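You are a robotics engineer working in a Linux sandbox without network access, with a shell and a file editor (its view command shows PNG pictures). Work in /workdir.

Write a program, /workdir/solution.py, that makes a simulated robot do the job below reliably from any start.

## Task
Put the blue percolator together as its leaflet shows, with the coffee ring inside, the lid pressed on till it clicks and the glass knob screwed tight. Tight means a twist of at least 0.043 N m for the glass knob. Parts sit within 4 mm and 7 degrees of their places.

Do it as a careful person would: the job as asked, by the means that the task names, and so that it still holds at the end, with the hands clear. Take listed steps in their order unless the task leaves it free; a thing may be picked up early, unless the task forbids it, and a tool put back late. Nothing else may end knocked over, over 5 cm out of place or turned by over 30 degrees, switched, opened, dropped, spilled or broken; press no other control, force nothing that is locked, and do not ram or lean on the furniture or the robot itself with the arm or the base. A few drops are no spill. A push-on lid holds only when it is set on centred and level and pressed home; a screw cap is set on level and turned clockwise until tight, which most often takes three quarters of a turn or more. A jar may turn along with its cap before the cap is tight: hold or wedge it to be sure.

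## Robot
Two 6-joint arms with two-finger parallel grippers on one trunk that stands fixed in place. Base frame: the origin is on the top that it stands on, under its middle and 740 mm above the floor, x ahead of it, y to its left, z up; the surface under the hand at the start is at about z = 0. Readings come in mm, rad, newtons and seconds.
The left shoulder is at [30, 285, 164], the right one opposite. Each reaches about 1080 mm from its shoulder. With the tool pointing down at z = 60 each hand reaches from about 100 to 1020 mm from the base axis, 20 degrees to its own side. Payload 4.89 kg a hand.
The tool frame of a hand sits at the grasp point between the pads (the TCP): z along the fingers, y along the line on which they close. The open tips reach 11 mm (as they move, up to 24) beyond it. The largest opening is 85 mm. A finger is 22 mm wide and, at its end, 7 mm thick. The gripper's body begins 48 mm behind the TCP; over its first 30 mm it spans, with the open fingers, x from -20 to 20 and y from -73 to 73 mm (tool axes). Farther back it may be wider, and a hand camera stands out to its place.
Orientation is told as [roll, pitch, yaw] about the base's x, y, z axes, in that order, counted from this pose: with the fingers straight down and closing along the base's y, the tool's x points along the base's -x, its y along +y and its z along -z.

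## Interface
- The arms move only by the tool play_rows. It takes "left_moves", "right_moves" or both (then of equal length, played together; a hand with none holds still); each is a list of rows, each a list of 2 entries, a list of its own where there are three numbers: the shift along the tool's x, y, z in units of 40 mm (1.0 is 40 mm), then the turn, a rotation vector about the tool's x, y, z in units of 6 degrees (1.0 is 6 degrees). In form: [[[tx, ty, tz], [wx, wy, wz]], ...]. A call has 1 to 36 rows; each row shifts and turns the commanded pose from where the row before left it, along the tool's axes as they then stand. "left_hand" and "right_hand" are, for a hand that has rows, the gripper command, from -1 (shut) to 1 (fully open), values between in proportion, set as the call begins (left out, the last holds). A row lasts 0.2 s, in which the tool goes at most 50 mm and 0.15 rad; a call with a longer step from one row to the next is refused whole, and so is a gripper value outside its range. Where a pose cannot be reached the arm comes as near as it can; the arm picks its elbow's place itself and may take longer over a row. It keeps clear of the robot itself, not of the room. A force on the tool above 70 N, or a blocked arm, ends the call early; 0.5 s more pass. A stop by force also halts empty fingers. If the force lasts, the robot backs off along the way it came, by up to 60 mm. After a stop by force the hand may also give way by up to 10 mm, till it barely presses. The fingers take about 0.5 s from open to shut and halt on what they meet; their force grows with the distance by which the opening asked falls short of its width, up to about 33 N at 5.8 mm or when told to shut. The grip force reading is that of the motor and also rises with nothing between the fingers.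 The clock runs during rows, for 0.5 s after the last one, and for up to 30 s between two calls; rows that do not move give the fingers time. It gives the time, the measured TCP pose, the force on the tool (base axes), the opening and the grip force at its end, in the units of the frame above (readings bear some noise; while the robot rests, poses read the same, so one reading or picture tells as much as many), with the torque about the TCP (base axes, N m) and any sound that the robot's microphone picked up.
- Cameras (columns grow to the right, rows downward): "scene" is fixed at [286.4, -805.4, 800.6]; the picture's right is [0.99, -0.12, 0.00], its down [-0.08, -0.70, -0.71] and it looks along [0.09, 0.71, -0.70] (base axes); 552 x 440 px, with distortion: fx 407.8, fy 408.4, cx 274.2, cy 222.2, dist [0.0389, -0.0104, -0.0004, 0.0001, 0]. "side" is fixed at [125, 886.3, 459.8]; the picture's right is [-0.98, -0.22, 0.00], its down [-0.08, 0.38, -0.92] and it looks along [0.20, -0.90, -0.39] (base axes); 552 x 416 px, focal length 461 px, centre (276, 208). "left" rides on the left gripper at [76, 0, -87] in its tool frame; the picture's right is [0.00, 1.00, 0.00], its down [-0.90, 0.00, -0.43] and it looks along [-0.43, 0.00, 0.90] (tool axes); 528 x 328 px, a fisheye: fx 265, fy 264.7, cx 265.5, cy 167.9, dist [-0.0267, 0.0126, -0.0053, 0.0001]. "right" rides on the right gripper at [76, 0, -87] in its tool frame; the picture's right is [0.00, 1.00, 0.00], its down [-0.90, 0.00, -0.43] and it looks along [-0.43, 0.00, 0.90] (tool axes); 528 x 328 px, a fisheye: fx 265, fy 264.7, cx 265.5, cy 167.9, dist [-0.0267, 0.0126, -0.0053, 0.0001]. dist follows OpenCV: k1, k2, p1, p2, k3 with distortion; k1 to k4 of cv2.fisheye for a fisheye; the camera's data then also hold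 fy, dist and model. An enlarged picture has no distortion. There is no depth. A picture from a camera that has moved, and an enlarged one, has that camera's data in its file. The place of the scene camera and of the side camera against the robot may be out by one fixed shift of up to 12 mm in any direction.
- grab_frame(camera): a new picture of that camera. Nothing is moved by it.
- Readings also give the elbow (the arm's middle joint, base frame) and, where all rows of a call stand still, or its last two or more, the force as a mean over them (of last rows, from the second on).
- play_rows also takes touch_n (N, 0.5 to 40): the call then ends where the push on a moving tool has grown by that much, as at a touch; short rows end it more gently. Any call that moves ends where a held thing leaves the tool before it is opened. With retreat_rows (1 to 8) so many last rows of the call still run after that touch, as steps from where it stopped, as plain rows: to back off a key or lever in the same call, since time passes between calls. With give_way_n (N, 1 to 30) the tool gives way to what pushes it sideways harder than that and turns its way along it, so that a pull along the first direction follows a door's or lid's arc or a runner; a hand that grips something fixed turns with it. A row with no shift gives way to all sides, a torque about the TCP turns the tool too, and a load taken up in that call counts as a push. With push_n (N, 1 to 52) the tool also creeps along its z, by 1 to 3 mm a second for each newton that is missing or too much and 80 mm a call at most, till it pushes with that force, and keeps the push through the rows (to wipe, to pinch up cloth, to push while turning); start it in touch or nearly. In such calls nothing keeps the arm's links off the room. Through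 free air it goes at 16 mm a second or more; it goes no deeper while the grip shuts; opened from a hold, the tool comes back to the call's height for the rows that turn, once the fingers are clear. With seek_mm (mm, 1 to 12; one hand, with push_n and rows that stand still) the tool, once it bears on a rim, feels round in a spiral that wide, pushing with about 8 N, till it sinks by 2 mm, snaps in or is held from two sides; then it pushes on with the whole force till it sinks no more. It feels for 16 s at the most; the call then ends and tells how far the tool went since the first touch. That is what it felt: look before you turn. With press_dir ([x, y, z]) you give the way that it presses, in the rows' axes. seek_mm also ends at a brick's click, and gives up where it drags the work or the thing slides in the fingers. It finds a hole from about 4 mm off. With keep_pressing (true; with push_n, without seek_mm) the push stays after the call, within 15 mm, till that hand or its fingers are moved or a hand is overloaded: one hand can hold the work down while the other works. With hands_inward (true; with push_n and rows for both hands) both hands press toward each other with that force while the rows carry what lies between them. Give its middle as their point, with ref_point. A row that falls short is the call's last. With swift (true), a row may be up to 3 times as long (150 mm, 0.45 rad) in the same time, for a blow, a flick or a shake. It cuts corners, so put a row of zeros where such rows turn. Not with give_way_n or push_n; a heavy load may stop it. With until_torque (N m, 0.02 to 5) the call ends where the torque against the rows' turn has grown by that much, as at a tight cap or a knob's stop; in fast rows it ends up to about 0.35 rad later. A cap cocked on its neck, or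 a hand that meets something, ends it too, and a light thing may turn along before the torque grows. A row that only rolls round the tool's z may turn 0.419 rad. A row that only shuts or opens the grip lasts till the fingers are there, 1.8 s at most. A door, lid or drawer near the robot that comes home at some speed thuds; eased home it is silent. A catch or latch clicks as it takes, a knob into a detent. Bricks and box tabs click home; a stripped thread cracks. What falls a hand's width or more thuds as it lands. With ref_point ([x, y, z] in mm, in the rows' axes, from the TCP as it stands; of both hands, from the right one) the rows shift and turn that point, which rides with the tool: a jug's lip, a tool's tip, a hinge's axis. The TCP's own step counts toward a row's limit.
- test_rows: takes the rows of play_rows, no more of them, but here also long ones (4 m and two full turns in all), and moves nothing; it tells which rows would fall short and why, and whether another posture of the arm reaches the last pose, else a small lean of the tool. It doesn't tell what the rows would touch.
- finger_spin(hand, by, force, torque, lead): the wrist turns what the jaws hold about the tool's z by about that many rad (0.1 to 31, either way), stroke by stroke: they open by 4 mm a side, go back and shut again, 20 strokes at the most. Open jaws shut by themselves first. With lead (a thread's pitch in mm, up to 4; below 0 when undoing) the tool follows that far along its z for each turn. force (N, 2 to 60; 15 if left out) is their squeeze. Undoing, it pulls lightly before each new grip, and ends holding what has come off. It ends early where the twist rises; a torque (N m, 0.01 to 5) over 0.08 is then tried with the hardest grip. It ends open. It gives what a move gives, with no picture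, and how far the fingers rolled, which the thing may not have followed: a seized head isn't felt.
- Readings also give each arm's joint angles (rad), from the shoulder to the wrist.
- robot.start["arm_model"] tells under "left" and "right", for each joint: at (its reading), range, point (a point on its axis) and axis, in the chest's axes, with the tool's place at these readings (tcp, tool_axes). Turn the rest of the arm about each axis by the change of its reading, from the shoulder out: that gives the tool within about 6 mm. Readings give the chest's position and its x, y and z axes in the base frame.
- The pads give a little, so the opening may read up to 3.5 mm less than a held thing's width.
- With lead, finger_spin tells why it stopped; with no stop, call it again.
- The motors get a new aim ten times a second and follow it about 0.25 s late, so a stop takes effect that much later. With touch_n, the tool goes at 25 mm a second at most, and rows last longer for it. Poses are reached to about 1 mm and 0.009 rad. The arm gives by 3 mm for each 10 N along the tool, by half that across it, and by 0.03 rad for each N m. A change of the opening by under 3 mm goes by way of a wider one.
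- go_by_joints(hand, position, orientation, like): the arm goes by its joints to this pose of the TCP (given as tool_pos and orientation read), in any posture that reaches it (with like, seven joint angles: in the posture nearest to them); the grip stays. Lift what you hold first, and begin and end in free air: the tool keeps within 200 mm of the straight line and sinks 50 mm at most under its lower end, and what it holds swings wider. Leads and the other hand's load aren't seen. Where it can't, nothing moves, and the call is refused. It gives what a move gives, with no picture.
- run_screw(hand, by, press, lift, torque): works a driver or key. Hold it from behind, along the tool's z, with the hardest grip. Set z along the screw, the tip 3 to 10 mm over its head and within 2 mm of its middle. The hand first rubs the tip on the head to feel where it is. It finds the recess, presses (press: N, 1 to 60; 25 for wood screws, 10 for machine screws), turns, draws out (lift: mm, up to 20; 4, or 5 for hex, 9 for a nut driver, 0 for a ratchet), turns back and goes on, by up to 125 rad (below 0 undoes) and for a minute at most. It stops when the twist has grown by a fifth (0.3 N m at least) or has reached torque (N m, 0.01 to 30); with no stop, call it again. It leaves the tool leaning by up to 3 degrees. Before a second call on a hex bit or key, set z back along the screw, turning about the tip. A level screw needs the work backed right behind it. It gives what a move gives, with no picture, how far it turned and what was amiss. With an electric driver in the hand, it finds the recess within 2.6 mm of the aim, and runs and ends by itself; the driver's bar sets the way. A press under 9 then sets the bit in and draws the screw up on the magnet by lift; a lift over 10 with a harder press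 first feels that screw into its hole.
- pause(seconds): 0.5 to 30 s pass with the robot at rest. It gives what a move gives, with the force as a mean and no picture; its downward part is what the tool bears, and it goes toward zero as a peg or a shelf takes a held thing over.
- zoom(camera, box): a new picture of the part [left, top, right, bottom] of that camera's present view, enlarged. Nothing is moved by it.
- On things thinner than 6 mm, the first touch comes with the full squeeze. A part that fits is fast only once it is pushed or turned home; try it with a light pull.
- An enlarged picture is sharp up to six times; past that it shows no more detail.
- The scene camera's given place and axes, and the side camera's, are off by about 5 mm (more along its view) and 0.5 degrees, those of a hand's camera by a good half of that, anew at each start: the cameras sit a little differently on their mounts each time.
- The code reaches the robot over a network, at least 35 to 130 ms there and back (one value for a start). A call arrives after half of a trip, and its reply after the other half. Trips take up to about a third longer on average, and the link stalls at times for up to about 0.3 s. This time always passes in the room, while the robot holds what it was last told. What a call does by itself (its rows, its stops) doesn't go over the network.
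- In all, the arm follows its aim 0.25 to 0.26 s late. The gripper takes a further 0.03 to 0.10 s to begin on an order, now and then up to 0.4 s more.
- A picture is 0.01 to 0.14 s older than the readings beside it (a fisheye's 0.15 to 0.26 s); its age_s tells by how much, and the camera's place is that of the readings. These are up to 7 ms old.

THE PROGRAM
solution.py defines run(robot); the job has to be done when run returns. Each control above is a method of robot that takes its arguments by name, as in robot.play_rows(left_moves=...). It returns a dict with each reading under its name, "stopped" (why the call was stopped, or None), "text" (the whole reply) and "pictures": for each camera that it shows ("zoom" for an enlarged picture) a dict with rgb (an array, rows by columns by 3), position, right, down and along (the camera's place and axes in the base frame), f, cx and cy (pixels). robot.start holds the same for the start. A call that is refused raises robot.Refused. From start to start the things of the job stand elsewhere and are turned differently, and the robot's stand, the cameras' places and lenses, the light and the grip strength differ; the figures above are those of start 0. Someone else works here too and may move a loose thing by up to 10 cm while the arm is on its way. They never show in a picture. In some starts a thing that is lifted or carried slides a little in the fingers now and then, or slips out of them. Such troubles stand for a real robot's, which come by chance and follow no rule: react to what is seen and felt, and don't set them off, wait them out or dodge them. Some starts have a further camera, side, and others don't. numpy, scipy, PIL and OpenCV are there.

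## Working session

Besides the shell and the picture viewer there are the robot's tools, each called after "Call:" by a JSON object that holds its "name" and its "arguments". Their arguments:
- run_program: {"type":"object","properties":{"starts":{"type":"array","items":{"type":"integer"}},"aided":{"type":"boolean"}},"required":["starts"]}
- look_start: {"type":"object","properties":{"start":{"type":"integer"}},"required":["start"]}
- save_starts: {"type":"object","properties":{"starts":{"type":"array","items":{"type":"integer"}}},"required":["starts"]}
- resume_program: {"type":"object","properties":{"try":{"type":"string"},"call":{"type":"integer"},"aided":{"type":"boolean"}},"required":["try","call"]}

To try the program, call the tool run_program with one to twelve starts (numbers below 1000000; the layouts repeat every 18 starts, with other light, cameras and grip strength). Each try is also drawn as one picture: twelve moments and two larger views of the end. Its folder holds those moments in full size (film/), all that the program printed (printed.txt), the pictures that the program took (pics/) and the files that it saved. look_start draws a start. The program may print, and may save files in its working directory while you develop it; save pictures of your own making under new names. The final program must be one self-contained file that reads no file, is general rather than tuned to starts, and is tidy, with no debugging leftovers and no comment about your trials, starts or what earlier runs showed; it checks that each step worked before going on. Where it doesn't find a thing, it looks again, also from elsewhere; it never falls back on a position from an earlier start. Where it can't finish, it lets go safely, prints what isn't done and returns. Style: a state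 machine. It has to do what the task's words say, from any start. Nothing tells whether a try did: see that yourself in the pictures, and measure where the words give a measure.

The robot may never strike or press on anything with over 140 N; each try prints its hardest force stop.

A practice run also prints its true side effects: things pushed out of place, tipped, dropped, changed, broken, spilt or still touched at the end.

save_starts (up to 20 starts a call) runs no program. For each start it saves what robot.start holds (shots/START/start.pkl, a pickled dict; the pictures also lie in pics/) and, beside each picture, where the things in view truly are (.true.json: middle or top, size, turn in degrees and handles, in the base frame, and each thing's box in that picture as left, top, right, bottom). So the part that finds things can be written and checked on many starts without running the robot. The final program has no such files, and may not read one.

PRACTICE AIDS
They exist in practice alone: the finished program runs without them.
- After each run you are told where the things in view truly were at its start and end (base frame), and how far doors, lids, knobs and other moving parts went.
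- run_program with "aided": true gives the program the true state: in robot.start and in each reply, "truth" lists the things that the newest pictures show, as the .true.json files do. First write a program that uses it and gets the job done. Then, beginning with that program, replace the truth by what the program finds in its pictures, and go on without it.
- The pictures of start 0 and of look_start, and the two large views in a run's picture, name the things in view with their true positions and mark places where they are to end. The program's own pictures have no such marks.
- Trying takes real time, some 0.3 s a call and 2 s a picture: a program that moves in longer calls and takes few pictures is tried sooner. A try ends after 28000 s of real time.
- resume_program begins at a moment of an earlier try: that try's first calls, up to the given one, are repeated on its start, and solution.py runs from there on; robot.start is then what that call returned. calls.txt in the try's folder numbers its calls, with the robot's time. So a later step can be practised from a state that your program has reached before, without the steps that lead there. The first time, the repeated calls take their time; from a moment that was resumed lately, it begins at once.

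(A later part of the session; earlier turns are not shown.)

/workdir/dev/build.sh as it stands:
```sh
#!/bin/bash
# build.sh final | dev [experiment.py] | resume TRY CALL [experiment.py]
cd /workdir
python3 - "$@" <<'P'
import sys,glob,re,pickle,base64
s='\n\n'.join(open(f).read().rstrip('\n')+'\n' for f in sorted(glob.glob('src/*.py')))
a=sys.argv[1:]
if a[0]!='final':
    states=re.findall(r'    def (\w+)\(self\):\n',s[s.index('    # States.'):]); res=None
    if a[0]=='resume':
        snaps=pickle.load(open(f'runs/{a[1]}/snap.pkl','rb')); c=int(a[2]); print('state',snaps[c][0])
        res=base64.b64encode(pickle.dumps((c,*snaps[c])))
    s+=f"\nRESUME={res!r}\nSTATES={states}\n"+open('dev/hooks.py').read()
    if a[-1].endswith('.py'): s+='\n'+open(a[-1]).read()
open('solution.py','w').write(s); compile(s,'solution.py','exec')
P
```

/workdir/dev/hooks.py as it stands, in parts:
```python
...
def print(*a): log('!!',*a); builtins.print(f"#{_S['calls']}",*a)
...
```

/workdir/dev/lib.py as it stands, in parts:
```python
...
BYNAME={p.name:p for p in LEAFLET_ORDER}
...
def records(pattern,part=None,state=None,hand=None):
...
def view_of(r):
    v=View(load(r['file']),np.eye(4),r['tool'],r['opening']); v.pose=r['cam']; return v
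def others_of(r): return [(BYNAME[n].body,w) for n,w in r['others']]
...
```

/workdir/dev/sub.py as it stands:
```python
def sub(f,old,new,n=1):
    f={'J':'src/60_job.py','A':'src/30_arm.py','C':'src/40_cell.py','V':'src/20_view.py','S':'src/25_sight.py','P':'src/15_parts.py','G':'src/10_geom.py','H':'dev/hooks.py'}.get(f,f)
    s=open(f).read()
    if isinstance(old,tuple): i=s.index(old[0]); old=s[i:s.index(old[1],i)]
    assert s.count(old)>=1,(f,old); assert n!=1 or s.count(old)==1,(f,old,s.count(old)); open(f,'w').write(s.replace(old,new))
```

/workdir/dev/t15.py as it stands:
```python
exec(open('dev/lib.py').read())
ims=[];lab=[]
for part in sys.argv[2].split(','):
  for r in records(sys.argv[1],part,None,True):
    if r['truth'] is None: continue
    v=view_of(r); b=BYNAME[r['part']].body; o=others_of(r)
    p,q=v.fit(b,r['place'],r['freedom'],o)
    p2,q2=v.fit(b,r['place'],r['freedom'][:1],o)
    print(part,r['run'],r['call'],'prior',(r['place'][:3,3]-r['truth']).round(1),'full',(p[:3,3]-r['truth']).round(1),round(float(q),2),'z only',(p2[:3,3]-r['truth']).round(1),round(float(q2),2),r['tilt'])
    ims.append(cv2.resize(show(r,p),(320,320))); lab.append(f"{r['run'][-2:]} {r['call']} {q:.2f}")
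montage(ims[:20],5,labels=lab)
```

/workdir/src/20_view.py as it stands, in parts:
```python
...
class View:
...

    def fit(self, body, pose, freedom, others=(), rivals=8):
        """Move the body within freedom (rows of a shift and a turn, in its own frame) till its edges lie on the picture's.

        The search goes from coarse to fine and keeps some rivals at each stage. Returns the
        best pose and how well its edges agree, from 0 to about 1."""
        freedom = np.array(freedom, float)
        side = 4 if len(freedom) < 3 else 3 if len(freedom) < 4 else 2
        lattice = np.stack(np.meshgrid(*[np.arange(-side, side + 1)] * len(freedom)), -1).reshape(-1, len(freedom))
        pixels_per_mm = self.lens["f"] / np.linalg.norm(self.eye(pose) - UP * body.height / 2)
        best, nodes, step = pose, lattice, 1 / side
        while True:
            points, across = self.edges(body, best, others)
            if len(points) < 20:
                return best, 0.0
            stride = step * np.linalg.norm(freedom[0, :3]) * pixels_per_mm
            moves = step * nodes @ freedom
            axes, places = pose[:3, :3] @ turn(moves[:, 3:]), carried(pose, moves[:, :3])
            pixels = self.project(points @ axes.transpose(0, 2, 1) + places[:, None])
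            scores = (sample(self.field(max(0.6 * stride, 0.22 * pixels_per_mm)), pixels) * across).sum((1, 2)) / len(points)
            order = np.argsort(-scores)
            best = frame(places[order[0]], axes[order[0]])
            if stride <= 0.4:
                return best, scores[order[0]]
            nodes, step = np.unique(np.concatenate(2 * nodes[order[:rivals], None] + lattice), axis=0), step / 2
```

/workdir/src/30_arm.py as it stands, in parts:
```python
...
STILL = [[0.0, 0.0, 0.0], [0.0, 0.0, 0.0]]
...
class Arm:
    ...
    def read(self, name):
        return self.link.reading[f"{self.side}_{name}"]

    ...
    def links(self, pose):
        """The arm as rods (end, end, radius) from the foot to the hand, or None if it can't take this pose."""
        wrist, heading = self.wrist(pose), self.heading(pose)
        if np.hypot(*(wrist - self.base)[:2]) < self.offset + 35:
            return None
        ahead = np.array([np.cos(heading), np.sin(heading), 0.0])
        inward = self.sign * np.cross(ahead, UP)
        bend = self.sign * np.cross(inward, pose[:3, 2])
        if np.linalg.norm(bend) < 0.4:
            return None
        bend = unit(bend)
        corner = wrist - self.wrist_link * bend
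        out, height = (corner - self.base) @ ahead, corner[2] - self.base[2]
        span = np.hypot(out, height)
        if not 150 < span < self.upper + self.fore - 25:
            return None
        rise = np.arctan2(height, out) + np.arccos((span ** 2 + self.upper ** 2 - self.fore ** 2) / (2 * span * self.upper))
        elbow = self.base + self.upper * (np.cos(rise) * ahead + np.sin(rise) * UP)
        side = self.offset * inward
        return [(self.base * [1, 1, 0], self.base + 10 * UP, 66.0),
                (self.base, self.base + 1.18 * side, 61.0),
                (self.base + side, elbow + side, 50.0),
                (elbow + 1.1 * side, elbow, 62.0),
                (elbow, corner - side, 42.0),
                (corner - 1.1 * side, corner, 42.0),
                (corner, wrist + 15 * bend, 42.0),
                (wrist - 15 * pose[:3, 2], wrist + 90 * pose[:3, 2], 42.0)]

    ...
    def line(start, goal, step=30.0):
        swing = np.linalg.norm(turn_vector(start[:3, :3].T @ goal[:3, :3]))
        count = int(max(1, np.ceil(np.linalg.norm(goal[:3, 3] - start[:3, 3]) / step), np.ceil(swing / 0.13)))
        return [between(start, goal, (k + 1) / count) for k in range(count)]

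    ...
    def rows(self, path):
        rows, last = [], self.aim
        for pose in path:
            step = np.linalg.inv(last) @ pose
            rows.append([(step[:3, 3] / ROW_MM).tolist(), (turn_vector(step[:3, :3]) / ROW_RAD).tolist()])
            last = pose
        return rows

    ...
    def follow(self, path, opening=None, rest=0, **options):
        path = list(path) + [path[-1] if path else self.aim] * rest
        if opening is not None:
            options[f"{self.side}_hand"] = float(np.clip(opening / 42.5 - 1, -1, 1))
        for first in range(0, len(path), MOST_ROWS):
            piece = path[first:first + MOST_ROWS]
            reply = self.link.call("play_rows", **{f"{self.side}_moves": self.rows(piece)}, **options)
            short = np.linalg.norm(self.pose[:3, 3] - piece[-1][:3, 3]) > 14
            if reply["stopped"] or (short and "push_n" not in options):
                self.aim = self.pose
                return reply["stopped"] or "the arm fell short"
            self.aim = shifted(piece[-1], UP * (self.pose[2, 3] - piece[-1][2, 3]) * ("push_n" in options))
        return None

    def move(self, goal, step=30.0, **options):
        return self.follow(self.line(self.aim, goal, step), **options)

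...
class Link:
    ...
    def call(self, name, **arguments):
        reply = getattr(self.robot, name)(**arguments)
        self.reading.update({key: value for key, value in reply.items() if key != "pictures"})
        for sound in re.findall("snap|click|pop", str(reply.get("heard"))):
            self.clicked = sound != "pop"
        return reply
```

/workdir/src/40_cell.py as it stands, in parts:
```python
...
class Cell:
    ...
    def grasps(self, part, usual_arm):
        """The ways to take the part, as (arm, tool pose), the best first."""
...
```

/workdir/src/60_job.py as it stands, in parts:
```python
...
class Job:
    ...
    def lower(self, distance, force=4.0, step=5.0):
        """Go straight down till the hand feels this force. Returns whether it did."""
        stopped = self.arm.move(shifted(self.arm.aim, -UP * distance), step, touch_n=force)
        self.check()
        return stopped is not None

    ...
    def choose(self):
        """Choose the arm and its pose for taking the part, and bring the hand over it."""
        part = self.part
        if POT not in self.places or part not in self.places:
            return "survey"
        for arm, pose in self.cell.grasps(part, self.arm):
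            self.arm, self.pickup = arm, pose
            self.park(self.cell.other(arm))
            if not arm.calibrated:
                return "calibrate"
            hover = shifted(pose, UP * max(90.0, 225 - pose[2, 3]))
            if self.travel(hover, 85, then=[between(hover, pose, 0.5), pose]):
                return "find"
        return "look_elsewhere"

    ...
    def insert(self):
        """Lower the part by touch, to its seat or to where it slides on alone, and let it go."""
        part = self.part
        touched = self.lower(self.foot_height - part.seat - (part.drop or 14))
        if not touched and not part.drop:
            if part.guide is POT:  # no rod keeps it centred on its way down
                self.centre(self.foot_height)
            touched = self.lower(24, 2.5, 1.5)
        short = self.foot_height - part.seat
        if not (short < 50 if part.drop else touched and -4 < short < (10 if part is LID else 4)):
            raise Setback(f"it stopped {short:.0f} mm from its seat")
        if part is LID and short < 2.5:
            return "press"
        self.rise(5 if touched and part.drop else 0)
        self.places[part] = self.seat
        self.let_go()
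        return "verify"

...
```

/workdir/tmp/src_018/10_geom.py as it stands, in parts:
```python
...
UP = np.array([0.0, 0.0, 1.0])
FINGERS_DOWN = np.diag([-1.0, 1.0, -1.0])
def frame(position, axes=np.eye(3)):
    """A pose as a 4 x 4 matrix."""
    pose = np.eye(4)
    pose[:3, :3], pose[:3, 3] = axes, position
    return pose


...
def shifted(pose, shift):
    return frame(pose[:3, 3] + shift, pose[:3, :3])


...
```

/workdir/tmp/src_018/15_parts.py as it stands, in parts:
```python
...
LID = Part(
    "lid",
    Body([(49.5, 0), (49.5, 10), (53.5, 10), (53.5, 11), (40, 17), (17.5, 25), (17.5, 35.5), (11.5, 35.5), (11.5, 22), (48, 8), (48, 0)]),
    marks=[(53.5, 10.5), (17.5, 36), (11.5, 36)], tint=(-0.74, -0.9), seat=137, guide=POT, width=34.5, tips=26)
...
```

```bash
cd /workdir; sed -n '/popped/,/screw glass/p' runs/024_start38/log.txt | cut -c1-165; echo; sed -n '/carry glass/,/screw glass/p' runs/024_start47/log.txt | cut -c1-165; echo; sed -n '/choose glass/,/grasp glass/p' runs/024_start48/log.txt | cut -c1-250; sed -n '/choose basket/,/grasp basket/p' runs/021_start43/log.txt | cut -c1-250
```

```text
!! glass knob, screw: the lid popped up
#149 t=245 recover glass knob
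#151 t=248 press glass knob
   #154 fit lid q=0.83 moved=[0.9, 0.6, 0.0] tilt=0.0 err=[0.3, 0.7, -1.0] true tilt 0
   #157 p=[283.9, -50.3, 185.2] F=[-0.3, -0.7, 0.2] Tz=-0.01 w=59.2 None 
   #159 p=[283.7, -50.7, 184.7] F=[0.9, 0.2, -0.2] Tz=0.01 w=34.8 row 10 (right hand): TOUCH as was asked; the comma snap
#161 t=263 screw glass knob

#121 t=174 carry glass knob
   #124 fit lid q=0.83 moved=[-0.8, -1.2, 0.0] tilt=0.0 err=[-0.6, 0.4, -1.0] true tilt 0
#124 t=179 align glass knob
   #126 fit glass knob in hand q=0.49 moved=[0.6, 1.3, -7.4] tilt=0.4 err=[0.7, 1.2, -6.6] true tilt 4
   #127 fit lid q=0.80 moved=[0.2, 0.5, 0.0] tilt=0.0 err=[-0.4, 0.9, -1.0] true tilt 0
#128 t=184 insert glass knob
   #129 p=[384.9, -142.3, 232.2] F=[0.5, 0.5, 0.1] Tz=0.03 w=33.6 None 
   #130 p=[384.6, -143.2, 211.8] F=[1.1, -0.7, -3.4] Tz=0.02 w=33.6 row 15 (right hand): TOUCH as was asked; the comma 
!! glass knob, insert: it stopped -6 mm from its seat
#130 t=189 recover glass knob
#131 t=190 carry glass knob
   #134 fit lid q=0.86 moved=[-1.3, -1.0, 0.0] tilt=0.0 err=[0.1, 0.4, -1.0] true tilt 0
#134 t=193 align glass knob
   #136 fit glass knob in hand q=0.45 moved=[0.1, 1.5, -9.4] tilt=0.2 err=[0.1, 2.4, -17.2] true tilt 0
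   #137 fit lid q=0.80 moved=[0.2, 0.6, 0.0] tilt=0.0 err=[0.3, 1.0, -1.0] true tilt 0
#140 t=200 insert glass knob
   #141 p=[383.4, -145.9, 242.0] F=[0.4, -0.3, -0.1] Tz=0.04 w=33.6 None 
   #142 p=[383.5, -146.8, 218.2] F=[-0.2, 1.1, -0.8] Tz=0.02 w=33.6 None 
!! glass knob, insert: it stopped -9 mm from its seat
#142 t=205 recover glass knob
#143 t=206 put_back glass knob
   #146 p=[212.4, -354.3, 40.6] F=[0.2, 0.5, -0.4] Tz=-0.02 w=33.6 None 
#148 t=219 choose glass knob
    right lean 20 roll 0.6
#150 t=222 find glass knob
   #151 fit glass knob q=0.61 moved=[-1.8, -1.6, 0.0] tilt=0.0 err=[0.6, 0.8, 0.0] true tilt 0
#151 t=222 approach glass knob
   #153 fit glass knob q=0.72 moved=[0.0, 0.2, 0.0] tilt=0.0 err=[0.6, 1.0, 0.0] true tilt 0
#156 t=228 grasp glass knob
   #157 p=[214.1, -353.4, 39.1] F=[0.3, -0.1, -0.6] Tz=0.02 w=58.0 None 
#159 t=234 carry glass knob
   #162 fit lid q=0.84 moved=[-0.4, 0.1, 0.0] tilt=0.0 err=[-0.3, 0.5, -1.0] true tilt 0
#162 t=239 align glass knob
   #164 fit glass knob in hand q=0.61 moved=[-0.2, -0.1, -2.8] tilt=0.3 err=[0.5, 0.9, -3.2] true tilt 0
   #165 fit lid q=0.79 moved=[0.7, 0.5, 0.0] tilt=0.0 err=[0.4, 1.0, -1.0] true tilt 0
#169 t=247 insert glass knob
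   #170 p=[385.2, -143.1, 228.5] F=[0.2, -0.5, -0.1] Tz=0.02 w=33.4 None 
   #171 p=[385.0, -143.3, 213.2] F=[0.7, 2.6, -0.1] Tz=-0.01 w=33.4 row 12 (right hand): TOUCH as was asked; the comma 
#173 t=254 verify glass knob
   #175 fit glass knob q=0.71 moved=[0.0, 0.8, 0.0] tilt=0.0 err=[-0.2, 1.3, -2.0] true tilt 0
#175 t=256 screw glass knob

#99 t=146 choose glass knob
    right lean 30 roll 0.8
#101 t=152 find glass knob
   #102 fit glass knob q=0.61 moved=[1.1, 1.6, 0.0] tilt=0.0 err=[-0.9, -0.4, 0.0] true tilt 0
#102 t=152 approach glass knob
!! glass knob, approach: the arm fell short
#103 t=154 recover glass knob
#105 t=158 choose glass knob
   test_rows: right hand would fall short: row 5, 6 (row 5: the arm would meet the robot's body; short by 28.0 mm and 0.0 rad; another
   test_rows: right hand would fall short: row 6, 7 (row 6: the arm would meet the robot's body; short by 48.0 mm and 0.0 rad; another
    right lean 40 roll 0.6
#109 t=162 find glass knob
   #110 fit glass knob q=0.54 moved=[-0.3, -0.7, 0.0] tilt=0.0 err=[-1.2, -1.0, 0.0] true tilt 0
#110 t=162 approach glass knob
   #112 fit glass knob q=0.54 moved=[0.0, 0.2, 0.0] tilt=0.0 err=[-1.2, -0.8, 0.0] true tilt 0
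#117 t=170 grasp glass knob
#95 t=155 choose basket
   test_rows: left hand would fall short: row 8, 9 (row 8: the arm would meet the robot's body; short by 9.0 mm and 0.0 rad; no clear 
    left lean 10 roll -0.8
#98 t=160 find basket
   #99 fit basket q=0.80 moved=[2.6, 1.4, 0.0] tilt=0.0 err=[-0.4, -0.6, 0.0] true tilt 0
#99 t=160 approach basket
!! basket, approach: the arm fell short
#100 t=163 recover basket
!! basket, recover: the arm fell short
#102 t=165 recover basket
#104 t=169 choose basket
   test_rows: left hand would fall short: row 6, 7 (row 6: the arm would meet the robot's body; short by 11.0 mm and 0.0 rad; no clear
    left lean 10 roll -0.8
#107 t=172 find basket
   #108 fit basket q=0.81 moved=[0.1, -0.1, 0.0] tilt=0.0 err=[-0.3, -0.7, 0.0] true tilt 0
#108 t=172 approach basket
   #110 fit basket q=0.75 moved=[0.2, 0.0, 0.0] tilt=0.0 err=[-0.1, -0.7, 0.0] true tilt 0
#113 t=178 grasp basket
```

```bash
cd /workdir; python3 dev/t15.py '02[14]*' knob
```

```text
knob 021_start37 300 prior [0.1 0.5 2.6] full [ 0.3  1.1 -0.7] 0.62 z only [ 0.1  0.5 -0.2] 0.55 1
knob 021_start38 239 prior [0.4 0.5 0.6] full [0.6 1.2 0.2] 0.76 z only [0.4 0.5 1.1] 0.64 1
knob 021_start40 241 prior [ 0.4  0.8 -0.2] full [ 1.3  0.6 -1. ] 0.63 z only [ 0.4  0.8 -0.3] 0.42 1
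knob 021_start41 255 prior [0.7 1.1 0. ] full [ 0.5  1.7 -0.3] 0.66 z only [ 0.7  1.1 -0.1] 0.41 0
knob 021_start43 256 prior [0.5 1.1 0.1] full [ 0.4  1.8 -1.1] 0.49 z only [ 0.5  1.1 -0.1] 0.43 0
knob 021_start44 236 prior [1.  0.9 0.2] full [ 1.9  1.1 -1.1] 0.59 z only [ 1.   0.9 -0.3] 0.56 0
knob 021_start47 285 prior [ 0.8  0.8 -0.4] full [0.3 0.7 1. ] 0.64 z only [0.8 0.8 0.6] 0.54 0
knob 021_start48 245 prior [-0.7 -1.2  0.1] full [-1.2 -0.7  0.3] 0.8 z only [-0.8 -1.2 -1.7] 0.39 1
knob 024_start38 127 prior [ 0.8  1.4 -0.4] full [ 1.   1.7 -0.8] 0.71 z only [ 0.8  1.4 -0.4] 0.68 0
knob 024_start41 107 prior [ 1.   0.8 -0. ] full [ 0.7  1.4 -0.6] 0.63 z only [ 1.   0.8 -0.2] 0.48 1
knob 024_start47 126 prior [ 0.1 -0.1  0.8] full [ 0.7  1.2 -6.6] 0.49 z only [ 0.1 -0.1  4.2] 0.48 4
knob 024_start47 136 prior [ 0.   0.9 -7.7] full [  0.1   2.4 -17.2] 0.45 z only [-0.   0.9  0.4] 0.6 0
knob 024_start47 164 prior [ 0.7  0.9 -0.4] full [ 0.5  0.9 -3.2] 0.61 z only [0.7 0.9 1.2] 0.64 0
knob 024_start48 125 prior [-0.5 -0.6 -0. ] full [-1.3 -1.2 -1. ] 0.78 z only [-0.5 -0.6 -8.8] 0.32 0
```

View /workdir/tmp/m.png

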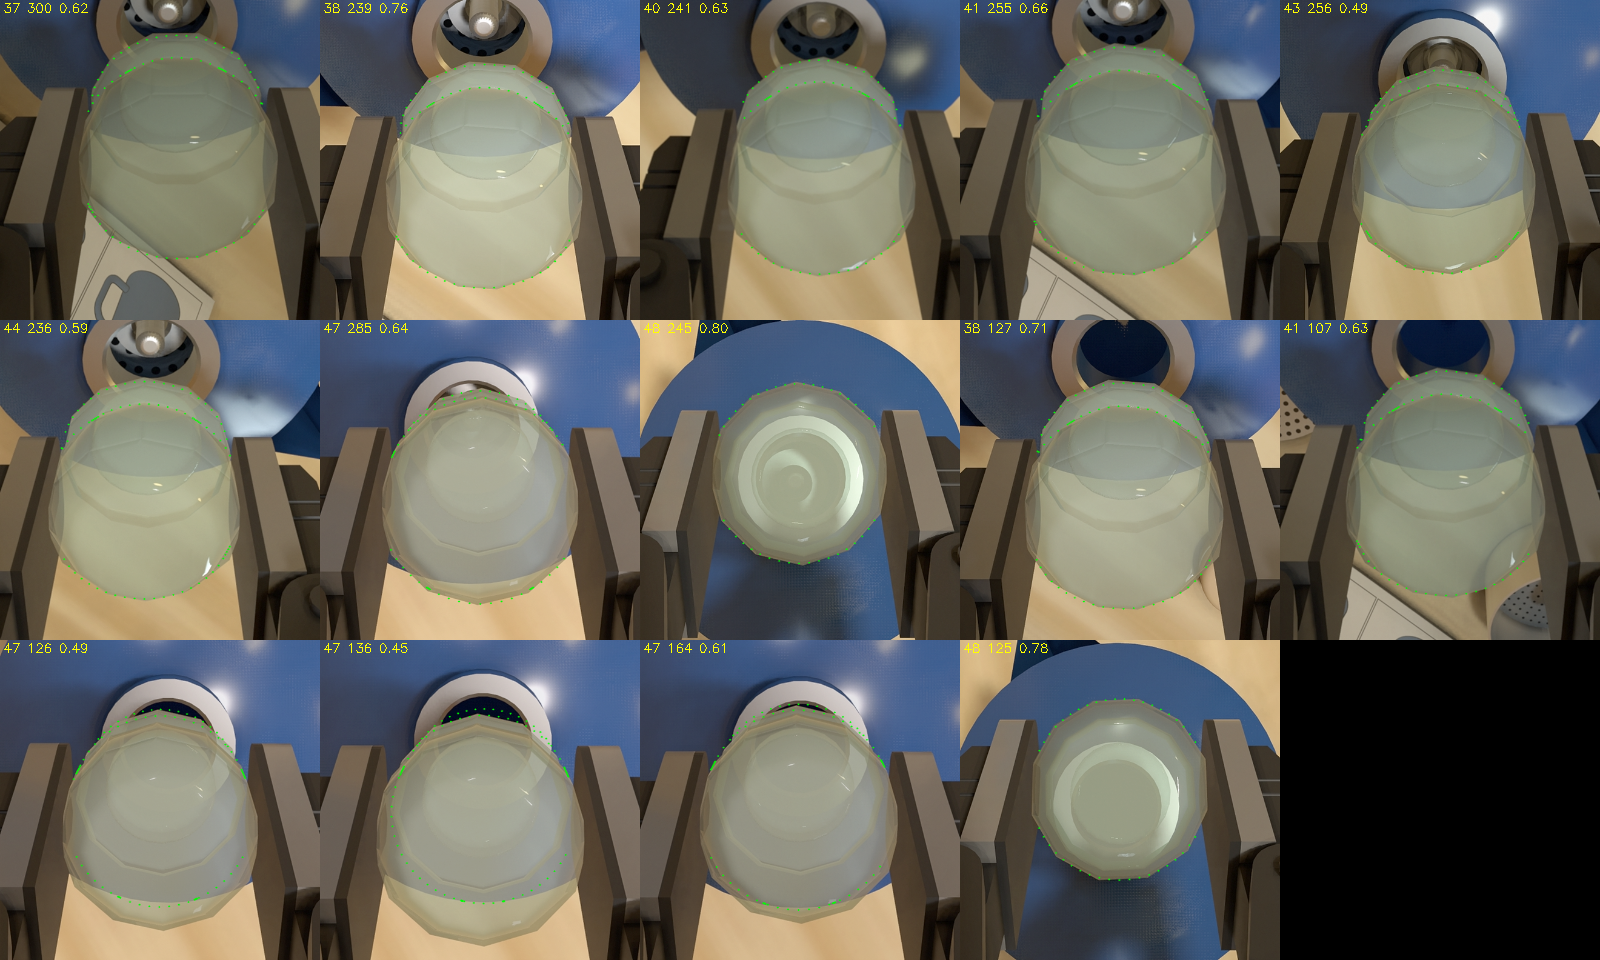

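```bash
cd /workdir; python3 - <<'E'
exec(open('dev/sub.py').read())
sub('V',"def fit(self, body, pose, freedom, others=(), rivals=8):","def fit(self, body, pose, freedom, others=(), rivals=8, doubt=0.1):")
sub('V',"order = np.argsort(-scores)","order = np.argsort(doubt * ((step * nodes) ** 2).sum(1) - scores)")
E
cat > dev/t14.py <<'E'
exec(open('dev/lib.py').read())
R=[r for pat in sys.argv[1:] for r in records(pat,None,['align'],True) if r['truth'] is not None]
seen={}; R=[r for r in R if seen.setdefault((r['run'],r['part']),r['call'])==r['call']]
print(len(R))
res={}
for r in R:
    v=view_of(r); b=BYNAME[r['part']].body; o=others_of(r)
    base=r['place'].copy(); 
    if abs(base[2,3]-r['truth'][2])>3: base[2,3]=r['truth'][2]
    for dz in (0,6.5):
        for d in (0,0.05,0.1,0.2):
            p,q=v.fit(b,shifted(base,UP*dz),r['freedom'],o,8,d); 
            res.setdefault((r['part'],dz,d),[]).append([*(p[:3,3]-r['truth']),q])
for k,a in sorted(res.items()):
    a=np.array(a); print(k,len(a),'xy',np.hypot(a[:,0],a[:,1]).mean().round(2),np.hypot(a[:,0],a[:,1]).max().round(1),'z',a[:,2].min().round(1),a[:,2].max().round(1),'bad',(abs(a[:,2])>3.5).sum(),'q',a[:,3].min().round(2),a[:,3].mean().round(2))
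E
python3 dev/t14.py '02[014]*'
```

```text
89
('basket', 0, 0) 12 xy 0.93 1.5 z -0.9 0.9 bad 0 q 0.64 0.72
('basket', 0, 0.05) 12 xy 0.93 1.5 z -0.9 0.9 bad 0 q 0.64 0.72
('basket', 0, 0.1) 12 xy 0.92 1.4 z -0.9 0.9 bad 0 q 0.64 0.72
('basket', 0, 0.2) 12 xy 0.92 1.4 z -0.9 0.9 bad 0 q 0.64 0.72
('basket', 6.5, 0) 12 xy 0.93 1.4 z -0.8 0.8 bad 0 q 0.64 0.72
('basket', 6.5, 0.05) 12 xy 0.92 1.4 z -0.8 0.9 bad 0 q 0.64 0.72
('basket', 6.5, 0.1) 12 xy 0.92 1.4 z -0.8 0.9 bad 0 q 0.64 0.72
('basket', 6.5, 0.2) 12 xy 0.91 1.4 z -0.8 0.9 bad 0 q 0.64 0.72
('coffee ring', 0, 0) 12 xy 0.81 1.6 z -0.7 1.8 bad 0 q 0.49 0.57
('coffee ring', 0, 0.05) 12 xy 0.78 1.4 z -0.7 1.8 bad 0 q 0.49 0.57
('coffee ring', 0, 0.1) 12 xy 1.09 3.9 z -1.6 1.7 bad 0 q 0.49 0.57
('coffee ring', 0, 0.2) 12 xy 1.07 3.9 z -1.6 1.7 bad 0 q 0.48 0.57
('coffee ring', 6.5, 0) 12 xy 0.78 1.5 z -0.7 1.8 bad 0 q 0.56 0.6
('coffee ring', 6.5, 0.05) 12 xy 0.78 1.4 z -0.6 1.8 bad 0 q 0.56 0.6
('coffee ring', 6.5, 0.1) 12 xy 1.06 3.9 z -1.5 1.8 bad 0 q 0.56 0.6
('coffee ring', 6.5, 0.2) 12 xy 1.05 3.8 z -1.4 1.7 bad 0 q 0.56 0.59
('glass knob', 0, 0) 14 xy 1.46 2.2 z -6.6 1.8 bad 1 q 0.49 0.66
('glass knob', 0, 0.05) 14 xy 1.37 2.1 z -1.4 4.4 bad 1 q 0.49 0.66
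('glass knob', 0, 0.1) 14 xy 1.36 2.1 z -1.4 4.2 bad 1 q 0.49 0.67
('glass knob', 0, 0.2) 14 xy 1.3 1.9 z -1.3 4.3 bad 1 q 0.49 0.66
('glass knob', 6.5, 0) 14 xy 1.37 2.2 z -1.3 4.3 bad 1 q 0.54 0.68
('glass knob', 6.5, 0.05) 14 xy 1.3 2.1 z -1.3 4.4 bad 1 q 0.54 0.68
('glass knob', 6.5, 0.1) 14 xy 1.27 2.0 z -1.3 4.4 bad 1 q 0.54 0.68
('glass knob', 6.5, 0.2) 14 xy 1.19 1.8 z -1.3 4.6 bad 1 q 0.53 0.67
('lid', 0, 0) 15 xy 1.01 2.0 z -1.5 0.8 bad 0 q 0.64 0.71
('lid', 0, 0.05) 15 xy 0.99 2.0 z -1.5 0.8 bad 0 q 0.64 0.71
('lid', 0, 0.1) 15 xy 0.98 2.0 z -1.4 0.8 bad 0 q 0.64 0.71
('lid', 0, 0.2) 15 xy 0.97 2.0 z -1.4 0.8 bad 0 q 0.64 0.7
('lid', 6.5, 0) 15 xy 1.0 2.0 z -1.5 0.8 bad 0 q 0.64 0.71
('lid', 6.5, 0.05) 15 xy 0.99 2.0 z -1.4 0.8 bad 0 q 0.64 0.71
('lid', 6.5, 0.1) 15 xy 0.97 1.9 z -1.4 0.9 bad 0 q 0.64 0.7
('lid', 6.5, 0.2) 15 xy 0.95 1.9 z -1.3 0.9 bad 0 q 0.64 0.7
('pump stem', 0, 0) 12 xy 1.12 2.3 z -0.8 2.9 bad 0 q 0.67 0.79
('pump stem', 0, 0.05) 12 xy 1.11 2.3 z -0.9 2.9 bad 0 q 0.69 0.79
('pump stem', 0, 0.1) 12 xy 1.12 2.3 z -0.9 2.9 bad 0 q 0.69 0.79
('pump stem', 0, 0.2) 12 xy 1.1 2.3 z -0.9 2.9 bad 0 q 0.69 0.79
('pump stem', 6.5, 0) 12 xy 1.12 2.4 z -0.8 3.0 bad 0 q 0.67 0.79
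('pump stem', 6.5, 0.05) 12 xy 1.14 2.4 z -0.7 3.2 bad 0 q 0.69 0.79
('pump stem', 6.5, 0.1) 12 xy 1.13 2.4 z -0.5 3.2 bad 0 q 0.69 0.79
('pump stem', 6.5, 0.2) 12 xy 1.08 2.4 z -0.3 3.4 bad 0 q 0.69 0.78
('spreader plate', 0, 0) 12 xy 0.86 1.5 z -0.6 0.7 bad 0 q 0.59 0.68
('spreader plate', 0, 0.05) 12 xy 1.18 4.8 z -5.2 0.7 bad 1 q 0.32 0.65
('spreader plate', 0, 0.1) 12 xy 1.18 4.8 z -5.2 0.6 bad 1 q 0.32 0.65
('spreader plate', 0, 0.2) 12 xy 1.18 4.8 z -5.2 0.6 bad 1 q 0.32 0.65
('spreader plate', 6.5, 0) 12 xy 0.85 1.5 z -0.6 0.7 bad 0 q 0.59 0.68
('spreader plate', 6.5, 0.05) 12 xy 1.16 4.7 z -5.1 0.7 bad 1 q 0.32 0.65
('spreader plate', 6.5, 0.1) 12 xy 1.16 4.6 z -5.0 0.7 bad 1 q 0.32 0.65
('spreader plate', 6.5, 0.2) 12 xy 1.13 4.5 z -4.7 0.7 bad 1 q 0.3 0.65
('spring', 0, 0) 12 xy 0.96 2.0 z -1.9 3.8 bad 1 q 0.45 0.56
('spring', 0, 0.05) 12 xy 0.96 2.0 z -1.9 3.8 bad 1 q 0.45 0.56
('spring', 0, 0.1) 12 xy 0.96 2.0 z -1.9 3.8 bad 1 q 0.45 0.56
('spring', 0, 0.2) 12 xy 0.96 2.0 z -1.9 3.8 bad 1 q 0.45 0.56
('spring', 6.5, 0) 12 xy 0.96 2.0 z -1.7 3.8 bad 1 q 0.46 0.58
('spring', 6.5, 0.05) 12 xy 0.96 2.0 z -1.6 3.8 bad 1 q 0.46 0.58
('spring', 6.5, 0.1) 12 xy 0.96 2.0 z -1.6 3.8 bad 1 q 0.46 0.58
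('spring', 6.5, 0.2) 12 xy 0.96 2.0 z -1.6 3.8 bad 1 q 0.46 0.58
```

```bash
cd /workdir; python3 - <<'E'
exec(open('dev/sub.py').read())
sub('V',"def fit(self, body, pose, freedom, others=(), rivals=8, doubt=0.1):","def fit(self, body, pose, freedom, others=(), rivals=8, doubt=0.05):")
sub('V',"""        The search goes from coarse to fine and keeps some rivals at each stage. Returns the
        best pose and how well its edges agree, from 0 to about 1.""","""        The search goes from coarse to fine, keeps some rivals at each stage and doubts far moves.
        Returns the best pose and how well its edges agree, from 0 to about 1.""")
sub('J',"""        stopped = self.arm.move(shifted(self.arm.aim, -UP * distance), step, touch_n=force)
""","""        stopped = self.arm.move(shifted(self.arm.aim, -UP * distance), step, touch_n=force) if distance > 1 else None
""")
sub('J',"touched and -4 < short < (10 if part is LID else 4)","touched and -6 < short < (11 if part is LID else 6)")
sub('J',"short < 2.5","short < 3.5")
sub('J',"""        for arm, pose in self.cell.grasps(part, self.arm):
""","""        ways, failed = self.cell.grasps(part, self.arm), len(self.setbacks)
        for arm, pose in ways[failed:] + ways[:failed]:
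""")
E
cat > dev/e_short.py <<'E'
def before(j,state):
    a=j.arm; R=j.link
    def t(w): builtins.print(w,a.pose[:3,3].round(1),'aim',a.aim[:3,3].round(1),R.reading['stopped'],'|',R.reading['text'][:330].replace('\n',' ') if 'short' in w else '')
    a.move(frame([250,200,330],FINGERS_DOWN),rest=2); t('start')
    a.move(frame([120,200,330],FINGERS_DOWN),rest=2); t('near')
    start=a.aim
    path=a.line(a.aim,frame([20,20,330],FINGERS_DOWN))
    R.call('play_rows',left_moves=a.rows(path)); a.aim=path[-1]; t('short')
    R.call('play_rows',left_moves=[STILL]*3); t('still')
    R.call('play_rows',left_moves=a.rows(a.line(a.aim,start))+[STILL]*2); a.aim=start; t('back')
    return 'end'
E
dev/build.sh dev dev/e_short.py
```

```text
(no output)
```

Call:
{"name": "run_program", "arguments": {"starts": [38], "aided": true}}

```text
start 38: the program ran to its end; ended at 11 s after 5 calls; force stops 0; side effects: none; picture: runs/025_start38/film.png
truly, at the start (base frame, mm): enamel percolator pot middle [271.0, -50.0, 73.0], turned 162.0 degrees; pump stem middle [247.0, 361.0, 80.0], turned -48.0 degrees; basket spring middle [201.0, 181.0, 8.0], turned -125.0 degrees; coffee basket middle [387.0, 326.0, 23.0], turned 77.0 degrees; coffee filter ring middle [382.0, 151.0, 13.0], turned 12.0 degrees; spreader plate middle [228.0, -311.0, 9.0], turned 111.0 degrees; percolator lid middle [324.0, -491.0, 18.0], turned 167.0 degrees; glass knob middle [431.0, -86.0, 18.0], turned -20.0 degrees; percolator leaflet middle [630.0, 30.0, 133.0], turned -94.0 degrees
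truly, at the end (base frame, mm): enamel percolator pot middle [271.0, -50.0, 73.0], turned 162.0 degrees; pump stem middle [247.0, 361.0, 80.0], turned -48.0 degrees; basket spring middle [201.0, 181.0, 8.0], turned -125.0 degrees; coffee basket middle [387.0, 326.0, 23.0], turned 77.0 degrees; coffee filter ring middle [382.0, 151.0, 13.0], turned 12.0 degrees; spreader plate middle [228.0, -311.0, 9.0], turned 111.0 degrees; percolator lid middle [324.0, -491.0, 18.0], turned 167.0 degrees; glass knob middle [431.0, -86.0, 18.0], turned -20.0 degrees
start [249.8 199.9 330.3] aim [250. 200. 330.] None | 
near [119.5 199.5 329.4] aim [120. 200. 330.] None | 
short [ 25.8  30.7 329.1] aim [ 20.  20. 330.] None | t: 7.0 left_tool_pos: [25.8, 30.7, 329.1] left_orientation: [0.002, -0.002, 0.0] left_ft_force: [-0.6, 0.3, 0.2] left_torque: [0.0, 0.04, -0.02] left_gripper_width: 85.3 left_grasp_force: 0.1 left_joint angles: [1.309, -0.297, 0.0, 1.866, 1.567, 1.573, 1.311] left_elbow: [18.8, 536.4, 572.5] left hand out of reach, approached as
still [ 26.1  30.8 329.2] aim [ 20.  20. 330.] None | 
back [125.2 210.6 330.3] aim [120. 200. 330.] None | 
sounds  calls 5 pics 0 real 11
```

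```bash
cd /workdir; python3 - <<'E'
exec(open('dev/sub.py').read())
sub('A',('            short = np.linalg.norm(self.pose','        return None\n\n    def move'),'''            self.aim, miss = piece[-1], self.pose[:3, 3] - piece[-1][:3, 3]
            if "push_n" in options:
                self.aim, miss = shifted(self.aim, UP * miss[2]), miss[:2]
            if reply["stopped"] or np.linalg.norm(miss) > (14 if "touch_n" in options else 5):
                self.aim = self.pose
            if reply["stopped"] or np.linalg.norm(miss) > 14:
                return reply["stopped"] or "the arm fell short"
''')
E
sed -n '/def follow/,/def move/p' src/30_arm.py; dev/build.sh dev
```

```text
    def follow(self, path, opening=None, rest=0, **options):
        path = list(path) + [path[-1] if path else self.aim] * rest
        if opening is not None:
            options[f"{self.side}_hand"] = float(np.clip(opening / 42.5 - 1, -1, 1))
        for first in range(0, len(path), MOST_ROWS):
            piece = path[first:first + MOST_ROWS]
            reply = self.link.call("play_rows", **{f"{self.side}_moves": self.rows(piece)}, **options)
            self.aim, miss = piece[-1], self.pose[:3, 3] - piece[-1][:3, 3]
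            if "push_n" in options:
                self.aim, miss = shifted(self.aim, UP * miss[2]), miss[:2]
            if reply["stopped"] or np.linalg.norm(miss) > (14 if "touch_n" in options else 5):
                self.aim = self.pose
            if reply["stopped"] or np.linalg.norm(miss) > 14:
                return reply["stopped"] or "the arm fell short"
        return None

    def move(self, goal, step=30.0, **options):
```

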